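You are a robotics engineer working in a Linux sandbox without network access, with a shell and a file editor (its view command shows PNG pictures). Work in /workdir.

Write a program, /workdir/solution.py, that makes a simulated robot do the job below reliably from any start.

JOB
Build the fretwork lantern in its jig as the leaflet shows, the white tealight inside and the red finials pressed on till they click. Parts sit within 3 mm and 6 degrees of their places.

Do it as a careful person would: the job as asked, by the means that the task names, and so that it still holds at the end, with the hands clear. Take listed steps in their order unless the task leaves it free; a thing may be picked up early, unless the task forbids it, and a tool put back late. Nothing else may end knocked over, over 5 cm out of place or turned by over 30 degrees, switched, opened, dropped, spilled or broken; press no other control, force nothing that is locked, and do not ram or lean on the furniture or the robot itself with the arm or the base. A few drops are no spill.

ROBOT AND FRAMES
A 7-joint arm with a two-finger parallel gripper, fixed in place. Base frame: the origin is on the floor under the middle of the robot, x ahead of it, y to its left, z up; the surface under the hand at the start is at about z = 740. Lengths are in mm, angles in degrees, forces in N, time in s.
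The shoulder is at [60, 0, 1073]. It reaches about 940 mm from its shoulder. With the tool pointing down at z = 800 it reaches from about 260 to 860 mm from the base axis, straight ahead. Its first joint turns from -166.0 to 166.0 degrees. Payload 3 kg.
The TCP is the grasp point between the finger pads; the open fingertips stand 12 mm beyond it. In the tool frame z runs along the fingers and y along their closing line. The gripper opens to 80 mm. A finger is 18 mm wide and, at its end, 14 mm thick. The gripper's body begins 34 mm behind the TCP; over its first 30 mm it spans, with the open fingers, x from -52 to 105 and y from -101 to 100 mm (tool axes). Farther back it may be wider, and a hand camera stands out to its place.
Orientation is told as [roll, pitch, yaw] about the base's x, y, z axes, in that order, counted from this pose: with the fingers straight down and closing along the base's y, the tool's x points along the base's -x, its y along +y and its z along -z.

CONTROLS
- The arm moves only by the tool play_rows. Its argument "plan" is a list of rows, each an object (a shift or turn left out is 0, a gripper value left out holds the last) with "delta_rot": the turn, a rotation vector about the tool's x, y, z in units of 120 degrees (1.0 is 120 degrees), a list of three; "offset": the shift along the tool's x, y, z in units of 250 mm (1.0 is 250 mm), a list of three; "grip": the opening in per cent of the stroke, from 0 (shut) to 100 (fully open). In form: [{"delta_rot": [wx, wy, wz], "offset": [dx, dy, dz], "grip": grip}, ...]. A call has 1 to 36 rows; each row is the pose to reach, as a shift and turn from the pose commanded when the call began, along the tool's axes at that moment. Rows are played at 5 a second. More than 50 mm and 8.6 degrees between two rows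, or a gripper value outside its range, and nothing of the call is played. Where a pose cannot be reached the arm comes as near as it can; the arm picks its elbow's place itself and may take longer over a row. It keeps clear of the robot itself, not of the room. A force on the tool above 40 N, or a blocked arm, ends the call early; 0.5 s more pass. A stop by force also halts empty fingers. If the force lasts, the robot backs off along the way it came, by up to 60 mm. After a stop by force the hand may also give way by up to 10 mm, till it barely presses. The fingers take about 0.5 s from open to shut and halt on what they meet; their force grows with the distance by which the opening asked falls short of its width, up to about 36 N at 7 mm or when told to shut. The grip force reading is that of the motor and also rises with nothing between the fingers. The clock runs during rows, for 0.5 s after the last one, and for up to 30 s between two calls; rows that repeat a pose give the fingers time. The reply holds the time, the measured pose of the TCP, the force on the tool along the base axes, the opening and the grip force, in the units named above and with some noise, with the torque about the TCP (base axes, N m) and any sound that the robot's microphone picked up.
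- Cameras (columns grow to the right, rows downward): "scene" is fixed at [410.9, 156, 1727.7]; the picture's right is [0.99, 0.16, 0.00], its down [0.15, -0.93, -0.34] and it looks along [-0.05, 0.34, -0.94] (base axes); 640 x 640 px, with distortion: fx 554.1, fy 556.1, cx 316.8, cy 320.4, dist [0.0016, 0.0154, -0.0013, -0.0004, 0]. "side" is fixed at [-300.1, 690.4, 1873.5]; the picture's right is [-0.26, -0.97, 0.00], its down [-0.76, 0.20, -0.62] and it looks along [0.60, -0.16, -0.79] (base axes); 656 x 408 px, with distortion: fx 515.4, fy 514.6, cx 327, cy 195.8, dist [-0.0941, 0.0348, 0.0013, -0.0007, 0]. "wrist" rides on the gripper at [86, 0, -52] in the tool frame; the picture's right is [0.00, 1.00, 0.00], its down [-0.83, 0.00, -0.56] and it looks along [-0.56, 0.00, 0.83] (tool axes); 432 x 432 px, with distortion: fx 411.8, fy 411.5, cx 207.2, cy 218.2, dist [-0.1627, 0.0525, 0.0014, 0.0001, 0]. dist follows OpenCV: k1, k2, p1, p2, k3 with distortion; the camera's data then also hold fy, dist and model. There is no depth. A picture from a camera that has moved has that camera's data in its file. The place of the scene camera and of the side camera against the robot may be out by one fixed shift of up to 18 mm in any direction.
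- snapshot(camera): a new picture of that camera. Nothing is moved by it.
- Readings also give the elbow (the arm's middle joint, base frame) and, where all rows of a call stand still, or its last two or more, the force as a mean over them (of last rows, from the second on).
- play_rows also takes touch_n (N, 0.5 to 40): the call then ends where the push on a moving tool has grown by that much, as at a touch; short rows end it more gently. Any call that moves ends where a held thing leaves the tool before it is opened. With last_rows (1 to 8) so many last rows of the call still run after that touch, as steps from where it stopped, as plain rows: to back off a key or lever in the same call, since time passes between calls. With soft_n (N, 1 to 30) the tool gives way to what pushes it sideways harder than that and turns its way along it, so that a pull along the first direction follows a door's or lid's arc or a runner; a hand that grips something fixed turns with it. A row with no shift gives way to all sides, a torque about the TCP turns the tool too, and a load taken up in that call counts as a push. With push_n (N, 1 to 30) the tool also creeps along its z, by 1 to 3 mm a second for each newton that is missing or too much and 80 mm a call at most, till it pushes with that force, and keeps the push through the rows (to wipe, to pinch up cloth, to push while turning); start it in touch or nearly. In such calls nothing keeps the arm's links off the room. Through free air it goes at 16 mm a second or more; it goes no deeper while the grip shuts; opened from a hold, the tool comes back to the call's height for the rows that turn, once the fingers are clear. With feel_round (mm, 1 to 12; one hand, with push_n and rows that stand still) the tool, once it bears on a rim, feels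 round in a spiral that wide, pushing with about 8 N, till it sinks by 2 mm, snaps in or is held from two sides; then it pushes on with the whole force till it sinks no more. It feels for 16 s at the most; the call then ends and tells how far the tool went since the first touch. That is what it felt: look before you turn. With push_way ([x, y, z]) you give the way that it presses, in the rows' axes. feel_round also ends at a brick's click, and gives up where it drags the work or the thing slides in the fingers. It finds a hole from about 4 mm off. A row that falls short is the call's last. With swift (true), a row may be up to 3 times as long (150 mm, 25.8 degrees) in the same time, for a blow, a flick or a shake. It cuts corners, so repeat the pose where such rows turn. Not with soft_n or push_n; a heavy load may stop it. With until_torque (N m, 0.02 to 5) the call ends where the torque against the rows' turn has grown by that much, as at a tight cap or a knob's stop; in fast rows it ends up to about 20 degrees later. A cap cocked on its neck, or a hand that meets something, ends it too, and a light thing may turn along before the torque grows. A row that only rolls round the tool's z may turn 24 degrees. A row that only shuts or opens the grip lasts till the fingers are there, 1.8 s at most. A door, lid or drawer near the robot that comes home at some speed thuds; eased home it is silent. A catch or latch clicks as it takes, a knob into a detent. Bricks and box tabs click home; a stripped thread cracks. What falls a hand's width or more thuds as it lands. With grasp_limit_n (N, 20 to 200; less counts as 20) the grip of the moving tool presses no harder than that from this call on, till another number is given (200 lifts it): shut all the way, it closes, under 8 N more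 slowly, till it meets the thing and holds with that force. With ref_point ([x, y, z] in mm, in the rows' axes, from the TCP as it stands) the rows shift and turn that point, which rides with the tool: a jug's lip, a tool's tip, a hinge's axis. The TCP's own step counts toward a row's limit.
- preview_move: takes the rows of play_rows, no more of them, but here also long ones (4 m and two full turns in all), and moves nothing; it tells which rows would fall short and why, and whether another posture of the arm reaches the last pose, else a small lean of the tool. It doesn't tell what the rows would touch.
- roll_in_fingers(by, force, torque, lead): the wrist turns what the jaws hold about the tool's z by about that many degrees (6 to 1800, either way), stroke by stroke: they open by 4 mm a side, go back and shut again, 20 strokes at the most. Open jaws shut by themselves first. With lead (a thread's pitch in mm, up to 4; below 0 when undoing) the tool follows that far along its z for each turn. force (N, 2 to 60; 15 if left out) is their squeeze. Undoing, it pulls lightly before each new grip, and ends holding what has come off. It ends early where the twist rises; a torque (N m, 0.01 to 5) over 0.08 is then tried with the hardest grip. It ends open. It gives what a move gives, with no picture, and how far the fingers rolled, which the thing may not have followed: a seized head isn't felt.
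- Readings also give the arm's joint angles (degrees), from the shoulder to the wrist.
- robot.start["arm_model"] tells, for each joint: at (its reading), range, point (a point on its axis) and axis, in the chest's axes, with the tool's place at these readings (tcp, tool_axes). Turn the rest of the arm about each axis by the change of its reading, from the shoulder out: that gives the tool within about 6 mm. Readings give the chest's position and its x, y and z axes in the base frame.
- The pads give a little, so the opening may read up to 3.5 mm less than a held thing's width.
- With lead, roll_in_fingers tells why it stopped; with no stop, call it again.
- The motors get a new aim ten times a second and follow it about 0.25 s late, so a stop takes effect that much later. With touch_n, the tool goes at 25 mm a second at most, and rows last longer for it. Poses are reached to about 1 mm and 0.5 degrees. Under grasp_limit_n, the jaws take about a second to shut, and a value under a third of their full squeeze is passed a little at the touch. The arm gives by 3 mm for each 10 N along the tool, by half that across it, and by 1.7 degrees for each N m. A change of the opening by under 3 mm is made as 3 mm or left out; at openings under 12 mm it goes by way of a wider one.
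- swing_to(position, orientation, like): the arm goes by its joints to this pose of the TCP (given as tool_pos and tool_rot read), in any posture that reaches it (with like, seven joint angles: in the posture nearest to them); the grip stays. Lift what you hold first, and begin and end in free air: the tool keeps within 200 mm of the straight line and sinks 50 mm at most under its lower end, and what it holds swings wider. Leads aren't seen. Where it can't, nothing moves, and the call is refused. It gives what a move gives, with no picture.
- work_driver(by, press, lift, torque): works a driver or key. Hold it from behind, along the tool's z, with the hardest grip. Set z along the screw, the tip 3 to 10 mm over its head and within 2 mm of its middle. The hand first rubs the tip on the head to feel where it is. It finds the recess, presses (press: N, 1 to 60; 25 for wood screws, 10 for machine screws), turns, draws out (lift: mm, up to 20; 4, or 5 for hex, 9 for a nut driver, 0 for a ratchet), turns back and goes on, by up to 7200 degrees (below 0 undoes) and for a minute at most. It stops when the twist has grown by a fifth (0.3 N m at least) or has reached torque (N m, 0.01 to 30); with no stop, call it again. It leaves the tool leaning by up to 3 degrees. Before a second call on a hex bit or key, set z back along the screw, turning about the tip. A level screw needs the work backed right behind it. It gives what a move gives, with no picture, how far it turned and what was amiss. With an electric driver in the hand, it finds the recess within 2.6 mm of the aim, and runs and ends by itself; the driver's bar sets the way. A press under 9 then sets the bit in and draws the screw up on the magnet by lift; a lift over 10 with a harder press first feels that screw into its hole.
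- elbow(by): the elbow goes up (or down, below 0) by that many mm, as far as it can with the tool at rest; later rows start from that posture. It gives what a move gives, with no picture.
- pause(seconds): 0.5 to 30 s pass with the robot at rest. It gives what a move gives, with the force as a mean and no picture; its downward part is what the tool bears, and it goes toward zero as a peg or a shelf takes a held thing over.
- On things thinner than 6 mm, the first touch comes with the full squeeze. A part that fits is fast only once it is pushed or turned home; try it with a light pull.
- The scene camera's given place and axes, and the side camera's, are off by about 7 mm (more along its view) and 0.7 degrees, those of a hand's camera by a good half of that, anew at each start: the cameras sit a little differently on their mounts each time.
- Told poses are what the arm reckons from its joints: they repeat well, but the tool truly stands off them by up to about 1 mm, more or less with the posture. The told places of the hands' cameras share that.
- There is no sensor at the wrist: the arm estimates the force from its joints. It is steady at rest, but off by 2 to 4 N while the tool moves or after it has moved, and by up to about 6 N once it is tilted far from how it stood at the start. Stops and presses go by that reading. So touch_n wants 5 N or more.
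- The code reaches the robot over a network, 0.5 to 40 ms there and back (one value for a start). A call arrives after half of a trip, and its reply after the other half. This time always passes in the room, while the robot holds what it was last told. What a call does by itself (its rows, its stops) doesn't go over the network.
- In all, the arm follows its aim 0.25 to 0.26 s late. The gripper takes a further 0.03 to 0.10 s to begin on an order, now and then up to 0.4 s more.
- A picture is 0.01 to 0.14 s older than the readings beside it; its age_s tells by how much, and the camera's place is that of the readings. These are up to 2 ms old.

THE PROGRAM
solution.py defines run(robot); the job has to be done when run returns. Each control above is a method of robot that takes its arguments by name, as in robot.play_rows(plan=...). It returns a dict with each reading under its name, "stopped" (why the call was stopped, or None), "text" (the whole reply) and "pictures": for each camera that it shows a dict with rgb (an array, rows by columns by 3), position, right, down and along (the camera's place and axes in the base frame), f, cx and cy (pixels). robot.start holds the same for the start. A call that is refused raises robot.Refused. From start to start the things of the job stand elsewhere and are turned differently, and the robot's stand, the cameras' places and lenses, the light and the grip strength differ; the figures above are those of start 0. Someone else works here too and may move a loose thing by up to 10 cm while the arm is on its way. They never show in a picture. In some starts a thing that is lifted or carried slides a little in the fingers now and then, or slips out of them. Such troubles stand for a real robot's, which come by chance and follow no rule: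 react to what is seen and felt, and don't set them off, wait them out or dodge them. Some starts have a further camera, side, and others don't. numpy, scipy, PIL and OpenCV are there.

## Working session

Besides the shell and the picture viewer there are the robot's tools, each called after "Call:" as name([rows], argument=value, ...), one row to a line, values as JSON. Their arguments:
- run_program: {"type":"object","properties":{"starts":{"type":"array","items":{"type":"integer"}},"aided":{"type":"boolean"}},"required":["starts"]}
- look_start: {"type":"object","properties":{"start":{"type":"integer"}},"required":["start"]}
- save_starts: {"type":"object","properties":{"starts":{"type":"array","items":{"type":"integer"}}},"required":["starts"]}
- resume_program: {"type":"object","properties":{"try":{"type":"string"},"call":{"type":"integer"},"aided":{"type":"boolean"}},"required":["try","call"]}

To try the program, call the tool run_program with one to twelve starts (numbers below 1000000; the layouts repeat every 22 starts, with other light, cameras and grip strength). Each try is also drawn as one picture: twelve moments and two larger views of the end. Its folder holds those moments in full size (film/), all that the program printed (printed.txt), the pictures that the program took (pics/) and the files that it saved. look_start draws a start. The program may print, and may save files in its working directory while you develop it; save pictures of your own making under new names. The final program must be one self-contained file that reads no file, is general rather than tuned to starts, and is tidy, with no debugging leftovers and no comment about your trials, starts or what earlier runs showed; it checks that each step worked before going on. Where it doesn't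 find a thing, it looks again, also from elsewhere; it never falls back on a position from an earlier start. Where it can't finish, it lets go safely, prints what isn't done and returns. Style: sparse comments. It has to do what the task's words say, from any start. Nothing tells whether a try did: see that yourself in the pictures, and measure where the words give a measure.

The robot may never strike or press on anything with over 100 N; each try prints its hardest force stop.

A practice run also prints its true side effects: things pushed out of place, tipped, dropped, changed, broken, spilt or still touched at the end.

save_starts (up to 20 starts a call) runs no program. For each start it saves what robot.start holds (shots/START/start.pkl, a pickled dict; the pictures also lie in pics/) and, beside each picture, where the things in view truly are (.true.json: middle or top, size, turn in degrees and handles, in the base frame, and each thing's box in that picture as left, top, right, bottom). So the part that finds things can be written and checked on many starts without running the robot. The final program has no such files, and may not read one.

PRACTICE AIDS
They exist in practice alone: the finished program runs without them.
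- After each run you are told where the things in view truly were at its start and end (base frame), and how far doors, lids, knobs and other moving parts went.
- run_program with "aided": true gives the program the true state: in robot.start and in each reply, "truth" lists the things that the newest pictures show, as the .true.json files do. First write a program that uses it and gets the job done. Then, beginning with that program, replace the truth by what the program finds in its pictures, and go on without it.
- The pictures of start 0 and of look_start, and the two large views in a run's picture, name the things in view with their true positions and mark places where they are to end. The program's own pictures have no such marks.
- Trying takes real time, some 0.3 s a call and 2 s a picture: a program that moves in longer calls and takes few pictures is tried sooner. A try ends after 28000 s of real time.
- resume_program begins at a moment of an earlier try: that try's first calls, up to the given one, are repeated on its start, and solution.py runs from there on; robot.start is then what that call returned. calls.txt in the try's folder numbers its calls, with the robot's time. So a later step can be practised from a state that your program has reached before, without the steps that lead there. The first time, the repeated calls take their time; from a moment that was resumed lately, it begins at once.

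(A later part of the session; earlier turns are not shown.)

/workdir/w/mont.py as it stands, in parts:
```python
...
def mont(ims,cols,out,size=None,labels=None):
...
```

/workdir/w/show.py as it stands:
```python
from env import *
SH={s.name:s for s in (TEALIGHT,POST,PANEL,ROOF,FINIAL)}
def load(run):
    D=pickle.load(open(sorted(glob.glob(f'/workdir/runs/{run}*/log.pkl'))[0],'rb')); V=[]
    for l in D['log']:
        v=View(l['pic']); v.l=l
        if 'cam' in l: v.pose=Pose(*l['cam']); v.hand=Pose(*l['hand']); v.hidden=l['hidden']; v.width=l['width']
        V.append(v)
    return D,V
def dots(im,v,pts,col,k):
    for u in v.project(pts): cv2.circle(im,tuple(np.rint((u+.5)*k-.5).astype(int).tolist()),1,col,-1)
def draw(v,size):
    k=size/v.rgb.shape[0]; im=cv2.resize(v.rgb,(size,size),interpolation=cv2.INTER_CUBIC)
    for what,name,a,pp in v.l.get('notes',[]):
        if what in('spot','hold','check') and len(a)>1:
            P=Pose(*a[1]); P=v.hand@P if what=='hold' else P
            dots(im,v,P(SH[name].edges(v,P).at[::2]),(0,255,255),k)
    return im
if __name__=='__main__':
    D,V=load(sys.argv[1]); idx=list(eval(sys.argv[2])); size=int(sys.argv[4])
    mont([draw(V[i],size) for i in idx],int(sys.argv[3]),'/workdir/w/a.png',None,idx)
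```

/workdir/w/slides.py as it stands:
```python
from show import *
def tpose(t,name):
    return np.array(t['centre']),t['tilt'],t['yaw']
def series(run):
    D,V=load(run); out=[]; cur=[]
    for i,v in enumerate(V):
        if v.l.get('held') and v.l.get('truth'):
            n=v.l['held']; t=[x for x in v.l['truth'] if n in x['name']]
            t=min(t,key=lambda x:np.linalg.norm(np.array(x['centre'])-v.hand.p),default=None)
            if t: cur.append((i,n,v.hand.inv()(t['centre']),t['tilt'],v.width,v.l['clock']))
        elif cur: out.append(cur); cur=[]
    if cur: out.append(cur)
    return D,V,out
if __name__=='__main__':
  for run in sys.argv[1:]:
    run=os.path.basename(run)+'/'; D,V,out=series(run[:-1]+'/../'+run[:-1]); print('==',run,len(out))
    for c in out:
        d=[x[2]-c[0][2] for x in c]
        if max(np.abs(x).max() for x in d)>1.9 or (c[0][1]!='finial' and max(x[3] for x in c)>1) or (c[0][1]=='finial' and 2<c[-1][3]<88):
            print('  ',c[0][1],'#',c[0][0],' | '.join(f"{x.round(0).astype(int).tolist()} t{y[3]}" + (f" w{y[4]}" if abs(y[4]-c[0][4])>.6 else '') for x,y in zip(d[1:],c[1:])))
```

View /workdir/w/a.png

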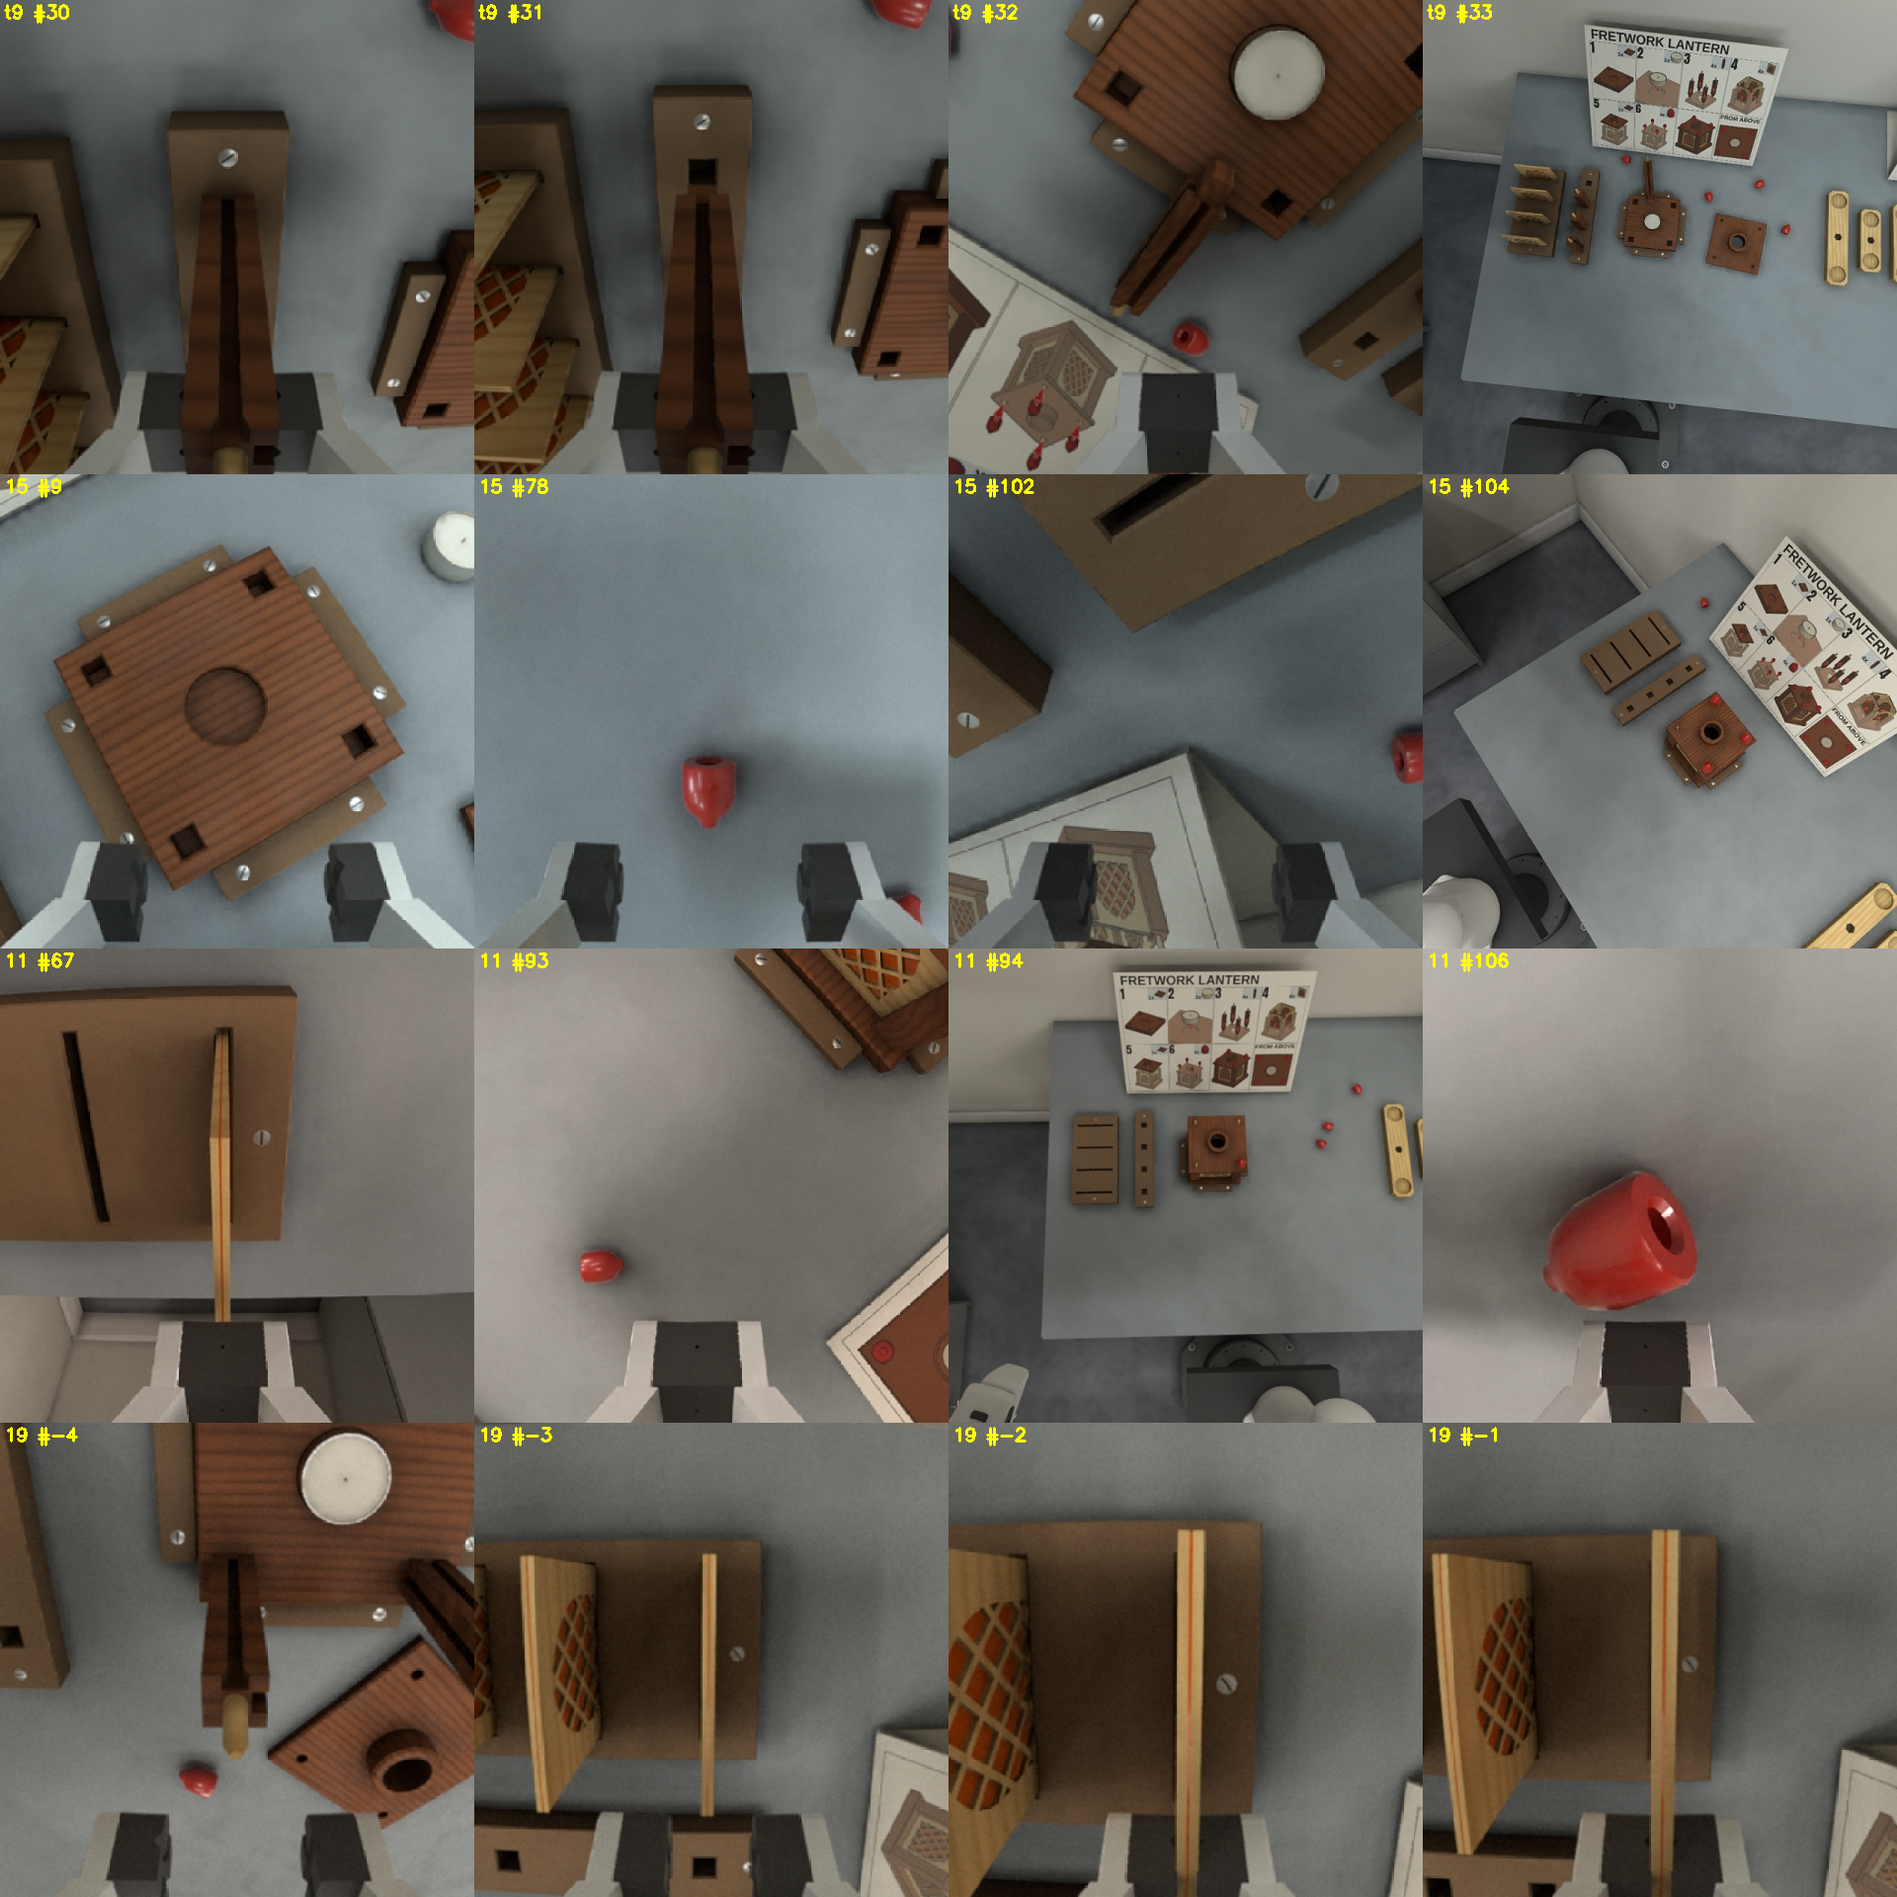

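```bash
cd /workdir && grep -h "grip finial" runs/015_start{13,2,7,10,17}/notes.txt runs/014_start2/notes.txt | cut -c1-175; grep -h -B4 -E "left the tool" runs/015_start{6,8,9,11}/notes.txt | grep -E "grip|left" | cut -c1-60
```

```text
 152.2 #28 grip finial 26.4 F 26.7 [-1.6  3.1 -0.7] err [-0.05  0.28 -0.37 -0.05  0.06 -0.03] rot [  -7.   44. -150.] q [-20.  78.   8.  47.  48.  41.  94.]
 421.8 #81 grip finial 18.4 F 27.1 [-1.9  1.5  0.3] err [-0.21  0.07 -0.63 -0.13  0.05  0.08] rot [   0.   40. -134.] q [-19.  23.   0. 147. 103.  37.  15.]
 472.1 #89 grip finial 18.4 F 27.1 [-1.9  2.3  0.8] err [ 0.41 -0.33 -0.24 -0.06  0.25  0.  ] rot [   0.   40. -134.] q [-19.  23.   0. 147. 103.  37.  15.]
 524.0 #97 grip finial 18.4 F 27.2 [-2.2  2.3  1.1] err [ 0.04  0.43 -0.68 -0.02  0.05 -0.16] rot [   0.   40. -134.] q [-18.  23.  -0. 147. 104.  37.  15.]
 576.6 #105 grip finial 18.4 F 26.9 [-1.8  0.9  0.7] err [ 0.29  0.17 -0.72  0.13 -0.05 -0.34] rot [   0.   40. -134.] q [-17.  23.  -1. 147. 104.  37.  15.]
 627.2 #113 grip finial 18.4 F 26.9 [-2.8  1.9  0.9] err [ 0.6   0.26 -0.21 -0.24 -0.25  0.1 ] rot [   0.   40. -135.] q [-18.  22.   0. 147. 105.  36.  15.]
 678.0 #121 grip finial 18.4 F 26.6 [-2.3  2.1  1.7] err [-0.45 -0.22  0.13 -0.15 -0.15 -0.12] rot [   0.   40. -134.] q [-11.  23.  -6. 147. 106.  38.  16.]
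 725.0 #128 grip finial 0.0 F 21.3 [-2.2 -0.4  2.6] err [-0.33 -0.24 -0.17 -0.02 -0.1  -0.21] rot [ 0. 25.  7.] q [-15.  71.  -2.  49.  -8.  83. -21.]
 752.6 #132 grip finial 19.2 F 26.8 [-2.1  1.4  1.7] err [ 0.29  0.02  0.47 -0.26  0.32 -0.12] rot [   0.   25. -178.] q [ -36.   60.   20.   87.  -21.   13. -191.]
 793.6 #139 grip finial 24.8 F 27.1 [-1.7  2.   1.8] err [-0.38 -0.17  0.37  0.   -0.15 -0.15] rot [ -0. -22.  59.] q [ -25.   32.   19.  133.   52.   13. -118.]
 819.1 #142 grip finial 18.4 F 26.7 [-1.4  0.5  0.3] err [-0.08 -0.27  0.31  0.25  0.18  0.06] rot [ -0.  45. 134.] q [  -7.   25.    2.  145. -131.   38.  -11.]
 860.0 #149 grip finial 18.8 F 27.6 [-1.8  0.   1.4] err [0.25 0.29 0.38 0.22 0.04 0.21] rot [ -0. -12. 152.] q [ -13.   58.    2.   73.    2.   60. -165.]
 880.1 #152 grip finial 18.4 F 26.2 [-2.1 -0.7  2.9] err [0.45 0.05 0.13 0.1  0.26 0.32] rot [-0. 40. 90.] q [-10.  31.  -6. 130. -82.  35. -30.]
 116.2 #22 grip finial 19.1 F 19.6 [-0.1 -1.8  2.2] err [ 0.15 -0.18  0.67  0.14  0.4   0.15] rot [ -0. -12.  34.] q [-13.  30.  11. 138.  25.   3. -63.]
 408.5 #81 grip finial 18.7 F 20.1 [ 1.2 -2.2  1.7] err [-0.01  0.04 -0.16 -0.23 -0.33 -0.32] rot [   0.   40. -135.] q [-15.  25.   0. 142. 105.  34.  19.]
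 453.4 #88 grip finial 19.4 F 20.2 [ 1.2 -1.7  2.4] err [ 0.46 -0.28 -0.69  0.21  0.21  0.  ] rot [ -0.  32. 165.] q [ -74.   55.   26.  108.  -45.   -3. -182.]
 492.2 #95 grip finial 19.1 F 19.9 [-0.2 -0.7  3. ] err [-0.4   0.09  0.07  0.08  0.21 -0.13] rot [ -0. -12.  35.] q [-31.  69.   3.  57.  10.  49. -72.]
 514.8 #98 grip finial 18.7 F 20.8 [-2.1 -1.2  0.9] err [ 0.32  0.08  0.07 -0.27 -0.01  0.13] rot [ 0. 45. 91.] q [-24.  38.  -8. 118. -93.  33. -34.]
 555.8 #105 grip finial 19.1 F 20.1 [-0.1 -1.5  1.3] err [-0.32 -0.18  0.77  0.06  0.11  0.19] rot [  0. -12.   8.] q [-35.  73.   3.  51.   7.  48. -46.]
 577.0 #108 grip finial 18.9 F 19.8 [ 2.1 -1.6  1.3] err [ 0.27 -0.1   0.33  0.31 -0.12  0.11] rot [  -0.   40. -133.] q [-49.  41.   5. 111.  56.  47.  41.]
 633.7 #118 grip finial 18.7 F 20.0 [ 2.2 -1.9  2.3] err [-0.65 -0.07  0.22  0.06 -0.02 -0.07] rot [   0.   40. -136.] q [-49.  41.   4. 112.  59.  45.  41.]
 114.4 #22 grip finial 18.9 F 42.3 [-0.6  1.1  2.9] err [-0.07  0.45 -0.08 -0.14 -0.15 -0.28] rot [  0.  -0. -21.] q [-12.  57.   1.  79.  -1.  44.  11.]
 401.7 #81 grip finial 18.2 F 42.7 [0.7 1.6 1.7] err [-0.21 -0.43 -0.22  0.25 -0.45 -0.19] rot [ -0.  32. -46.] q [-35.  46.   0.  98.   6.  68.   7.]
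 441.2 #88 grip finial 18.9 F 41.9 [-0.1  0.   1.8] err [-0.37  0.08 -0.17 -0.05 -0.    0.2 ] rot [ 0. 32. 48.] q [-30.  48.  -7.  98. -38.  46. -53.]
 481.3 #95 grip finial 18.9 F 41.9 [-0.5  0.4  1.7] err [-0.17 -0.3   0.23 -0.   -0.05 -0.09] rot [  0. -12.  94.] q [ -26.   46.    4.  100.   12.   41. -127.]
 502.4 #98 grip finial 18.5 F 41.9 [-0.3 -0.5  2.9] err [ 0.31 -0.12  0.6  -0.32 -0.21 -0.11] rot [ 0. 45. 90.] q [-21.  36.  -6. 123. -90.  36. -32.]
 545.0 #105 grip finial 24.5 F 42.6 [-0.4  0.2  2.5] err [ 0.07 -0.38  0.99  0.11 -0.05 -0.25] rot [  0.  12. -12.] q [ 3. 67. -0. 57.  4. 68. 14.]
 570.7 #108 grip finial 18.5 F 42.4 [-0.2 -0.2  2.8] err [-0.09 -0.01  0.43  0.22  0.36 -0.01] rot [ -0.  45. 135.] q [ 36.  30.  -4. 135. -86.  42. -22.]
 404.7 #79 grip finial 19.1 F 38.8 [ 2.  -0.5 -1.7] err [-0.26  0.07 -0.22 -0.18  0.33 -0.06] rot [ 0. 32. 63.] q [-24.  44.  -8. 105. -46.  40. -55.]
 448.1 #86 grip finial 19.1 F 39.0 [-2.3 -0.1  2.2] err [-0.04  0.2  -0.31  0.11 -0.02  0.1 ] rot [  -0.   24. -156.] q [-27.  36.  12. 123.  67.  10.  72.]
 471.3 #89 grip finial 18.3 F 38.9 [ 0.8 -1.  -2.6] err [-0.27  0.1  -0.55 -0.35 -0.09  0.25] rot [ 0. 40. 82.] q [-13.  26.  -3. 140. -81.  39. -22.]
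 514.9 #96 grip finial 18.7 F 39.2 [-1.3 -1.7  0.3] err [ 0.08 -0.28  0.07  0.09 -0.51 -0.28] rot [ 0. 12.  1.] q [ 4. 60. -1. 69.  1. 62.  2.]
 547.3 #100 grip finial 18.3 F 38.5 [-1.1 -0.3 -1.6] err [-0.38 -0.05  0.43 -0.1   0.1   0.02] rot [ 0. 12. 35.] q [ 12.  22.  -3. 145. -10.  23. -16.]
 569.7 #103 grip finial 18.3 F 39.0 [-3.3  0.1  0.7] err [ 0.49  0.18  0.02  0.07 -0.01 -0.43] rot [   0.   45. -135.] q [  3.  22.  -1. 150. 131.  40.   8.]
 613.5 #110 grip finial 19.1 F 38.8 [-1.9 -1.2  0.2] err [-0.07  0.01  0.03  0.07  0.09 -0.24] rot [  0.  34. -42.] q [-26.  45.   0.  99.   9.  70.  10.]
 635.7 #113 grip finial 18.3 F 38.9 [-4.2  0.6  2.9] err [-0.63 -0.31  0.34  0.24 -0.33 -0.29] rot [   0.   45. -135.] q [-45.  33.   4. 128.  73.  45.  28.]
 118.2 #22 grip finial 19.0 F 33.5 [-0.5 -0.3 -0.9] err [-0.01 -0.42  0.29  0.2   0.11 -0.34] rot [ -0. -12.  24.] q [ -3.  54.   2.  88.   7.  28. -32.]
 144.8 #25 grip finial 24.5 F 34.6 [-1.1 -1.2 -1.4] err [-0.41  0.38  0.2   0.15  0.08 -0.28] rot [   7.   34. -146.] q [-22.  85.  -0.  33.  37.  41. 103.]
 442.6 #84 grip finial 18.4 F 33.6 [-0.4  1.  -0.1] err [-0.57 -0.22 -0.36 -0.18  0.06 -0.13] rot [  0.  40. 118.] q [ 21.  24.   0. 144. -83.  40. -18.]
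 483.6 #91 grip finial 18.4 F 33.8 [-2.5  1.4  0.5] err [ 0.19 -0.03  0.5   0.14  0.28 -0.16] rot [ 0. 40. -8.] q [-18.  44.  -2. 101.  -7.  74.  -8.]
 522.6 #98 grip finial 24.5 F 33.9 [ 0.4  0.6 -1.1] err [-0.2   0.27  0.08 -0.01 -0.27 -0.02] rot [ -0. -12. 110.] q [ -16.   42.    3.  107.   13.   39. -135.]
 543.3 #101 grip finial 18.4 F 34.1 [-0.2 -1.6 -1. ] err [ 0.25  0.03  0.5  -0.16  0.13 -0.19] rot [  0.  45. -45.] q [-28.  47.   0.  97.  13.  80.  10.]
 590.5 #109 grip finial 17.7 F 34.2 [ 0.2 -1.7  1.2] err [ 1.02  0.57 -1.03 -0.11  0.19  0.27] rot [   0.   34. -109.] q [-23.  64.   6.  67.  35.  56.  66.]
 613.5 #112 grip finial 18.4 F 33.6 [ 0.3  3.1 -0.3] err [-0.03  0.4  -0.08 -0.04  0.19  0.14] rot [-0. 45. 86.] q [ -9.  33.  -7. 129. -80.  41. -27.]
 107.9 #21 grip finial 19.4 F 20.1 [ 0.9 -2.   3.2] err [-0.29 -0.6  -0.28  0.08 -0.06  0.41] rot [  0. -12.  34.] q [-14.  30.  12. 138.  28.   3. -65.]
 379.7 #79 grip finial 18.7 F 20.0 [ 1.2 -0.7  4. ] err [ 0.12  0.14  0.08  0.09 -0.04 -0.21] rot [   0.   40. -134.] q [-15.  25.  -0. 142. 104.  35.  20.]
 420.1 #86 grip finial 19.4 F 19.7 [ 0.4 -2.5  2.3] err [-0.25 -0.13  0.56 -0.26  0.15 -0.03] rot [  0.  32. 166.] q [ -73.   54.   25.  108.  -45.   -4. -182.]
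 458.6 #93 grip finial 19.1 F 20.1 [ 0.6 -0.7  2.2] err [ 0.55 -0.    0.76 -0.13  0.04 -0.04] rot [  0. -12.  35.] q [-31.  69.   2.  57.  12.  50. -73.]
 479.7 #95 grip finial 18.7 F 19.9 [-2.3 -0.2  0.8] err [-0.1  -0.02  0.46  0.31  0.19 -0.  ] rot [-0. 45. 91.] q [-25.  38.  -8. 118. -95.  33. -33.]
 518.9 #102 grip finial 19.1 F 19.2 [ 0.9 -1.4  1.7] err [ 0.31  0.05  0.21  0.08  0.15 -0.06] rot [ -0. -12.   8.] q [-35.  72.   3.  52.   6.  47. -46.]
 540.6 #104 grip finial 18.7 F 19.8 [ 2.  -1.9  1. ] err [ 0.26  0.23 -0.69 -0.01 -0.02  0.05] rot [   0.   40. -134.] q [-50.  40.   5. 112.  57.  46.  41.]
 517.8 #95 grip finial 18.6 F 21.8 [-1.  -0.7  1.5] err [-0.
 522.2    >> the held thing left the tool; the commanded pos
  80.9 #11 grip tealight 37.0 F 17.6 [-0.2  1.4 -1.4] err [ 
  84.2    >> stopped in row 4: the held thing left the tool;
 316.7 #63 grip panel 3.7 F 23.0 [1.3 1.2 0.6] err [ 0.43  0
 317.9    >> stopped in row 3: the held thing left the tool;
 148.7 #29 grip post 19.7 F 39.3 [ 0.4 -0.3  1.2] err [-0.22
 153.5    >> the held thing left the tool; the commanded pos
 315.0 #64 grip panel 3.7 F 29.8 [ 1.4 -0.5  1.2] err [ 0.43
 316.1    >> stopped in row 3: the held thing left the tool;
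 454.2 #90 grip finial 19.2 F 30.0 [ 0.4 -1.   1.8] err [0.1
 457.1    >> stopped in row 4: the held thing left the tool;
 524.9 #103 grip finial 18.9 F 30.2 [-1.1 -2.9  0.5] err [ 0
 531.7    >> stopped in row 5: the held thing left the tool;
```

```bash
cd /workdir && cat > w/t2.py <<'E'
from slides import *
ims=[];lab=[]
for run,idx in (('015_start13',[81,82,89,90,122,123]),('015_start2',[108,109,118,119,121,122]),('015_start7',[88,89,90,91,92,93])):
    D,V=load(run)
    for i in idx:
        v=V[i]; im=v.rgb[172:432,80:340]; im=(255*(im/255.)**.7).astype(np.uint8)
        ims.append(im); lab.append(f"{run[-2:]} #{i}")
mont(ims,6,'w/a.png',300,lab)
E
python3 w/t2.py; sed -n '/586.5/,$p' runs/015_start2/notes.txt | cut -c1-170 | head -30
```

```text
 586.5 #111 look finial w 18.9 [-4.8 -0.3  2.7] 17
 586.5 #112 slip  4.666666666666667 42.12380061812009 28.55955927913468 [42.12 22.46 44.46 45.66 46.7 ] z 929.1 F [ 2.1 -3.5  1. ] 
 586.5 #112 hold finial SLID 4.666666666666667
 591.5 #112 lowered finial [0.41 0.55 4.21] z 895.7 F [ 1.  -1.5  2.1] STOP
 592.4 #113 slip  -5.0 30.054239330513735 24.4024002055254 [30.05 23.   20.52 25.44 23.06] z 912.8 F [ 1.6 -2.8  0.8] 
 592.4 #113 hold finial SLID -5.0
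 597.2 #113 lowered finial [0.81 0.26 6.43] z 894.7 F [ 1.5 -2.2  2.1] STOP
 598.1 #114 slip  -5.0 27.80960350087723 26.689732443791897 [27.81 21.29 44.65 42.18 40.87] z 909.8 F [ 1.8 -1.  -0.4] 
 598.1 #114 MISHAP  the finial sits askew in the fingers z 909.8 F [ 1.8 -1.  -0.4] 
 598.1 #115 look finial w 18.7 [-5.3 -0.2  1.3] 16
 598.1 #115 let go finial z 909.8 F [ 1.8 -1.  -0.4] 
 628.0 #118 spot finial 0.66 moved [ 2.53 -2.23  0.  ] 3.7 site [-130.97 -233.6     9.8 ] ('true', array([-1.56, -0.65, -0.76]))
 633.7 #118 grip finial 18.7 F 20.0 [ 2.2 -1.9  2.3] err [-0.65 -0.07  0.22  0.06 -0.02 -0.07] rot [   0.   40. -136.] q [-49.  41.   4. 112.  59.  45.  41.]
 633.7 #119 look finial w 18.7 [-4.6 -0.5  3.5] 105
 634.8 #120 look finial w 18.7 [-4.6 -0.7  3.7] 105
 643.3 #121 look finial w 18.7 [-5.  -0.1  3.3] 15
 643.3 #122 slip  5.0 38.386197924500166 32.01782006864369 [38.39 22.12 19.   44.82 43.39] z 930.3 F [ 2.5 -3.   0.7] 
 647.7 #122 lowered finial [-0.23  0.19 -1.77] z 887.5 F [ 2.9 -3.8  2.8] 
 647.7 #123 look finial w 18.7 [-4.8  0.   3.5] 15
 662.7    >> stopped in row 29: the force on the tool changed by as much as was asked; the commanded po {} snap z 909.7 F [-0.3 -0.6  4.2] w 0.0
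 662.7 #123 press finial snap [0.9  0.   0.74] z 909.7 F [-0.3 -0.6  4.2] STOP
 664.3 #124 check finial 0.86 [ 0.35  0.15 -0.31]
 664.3 #124 let go  z 973.7 F [ 0.3 -1.3  0. ] 
```

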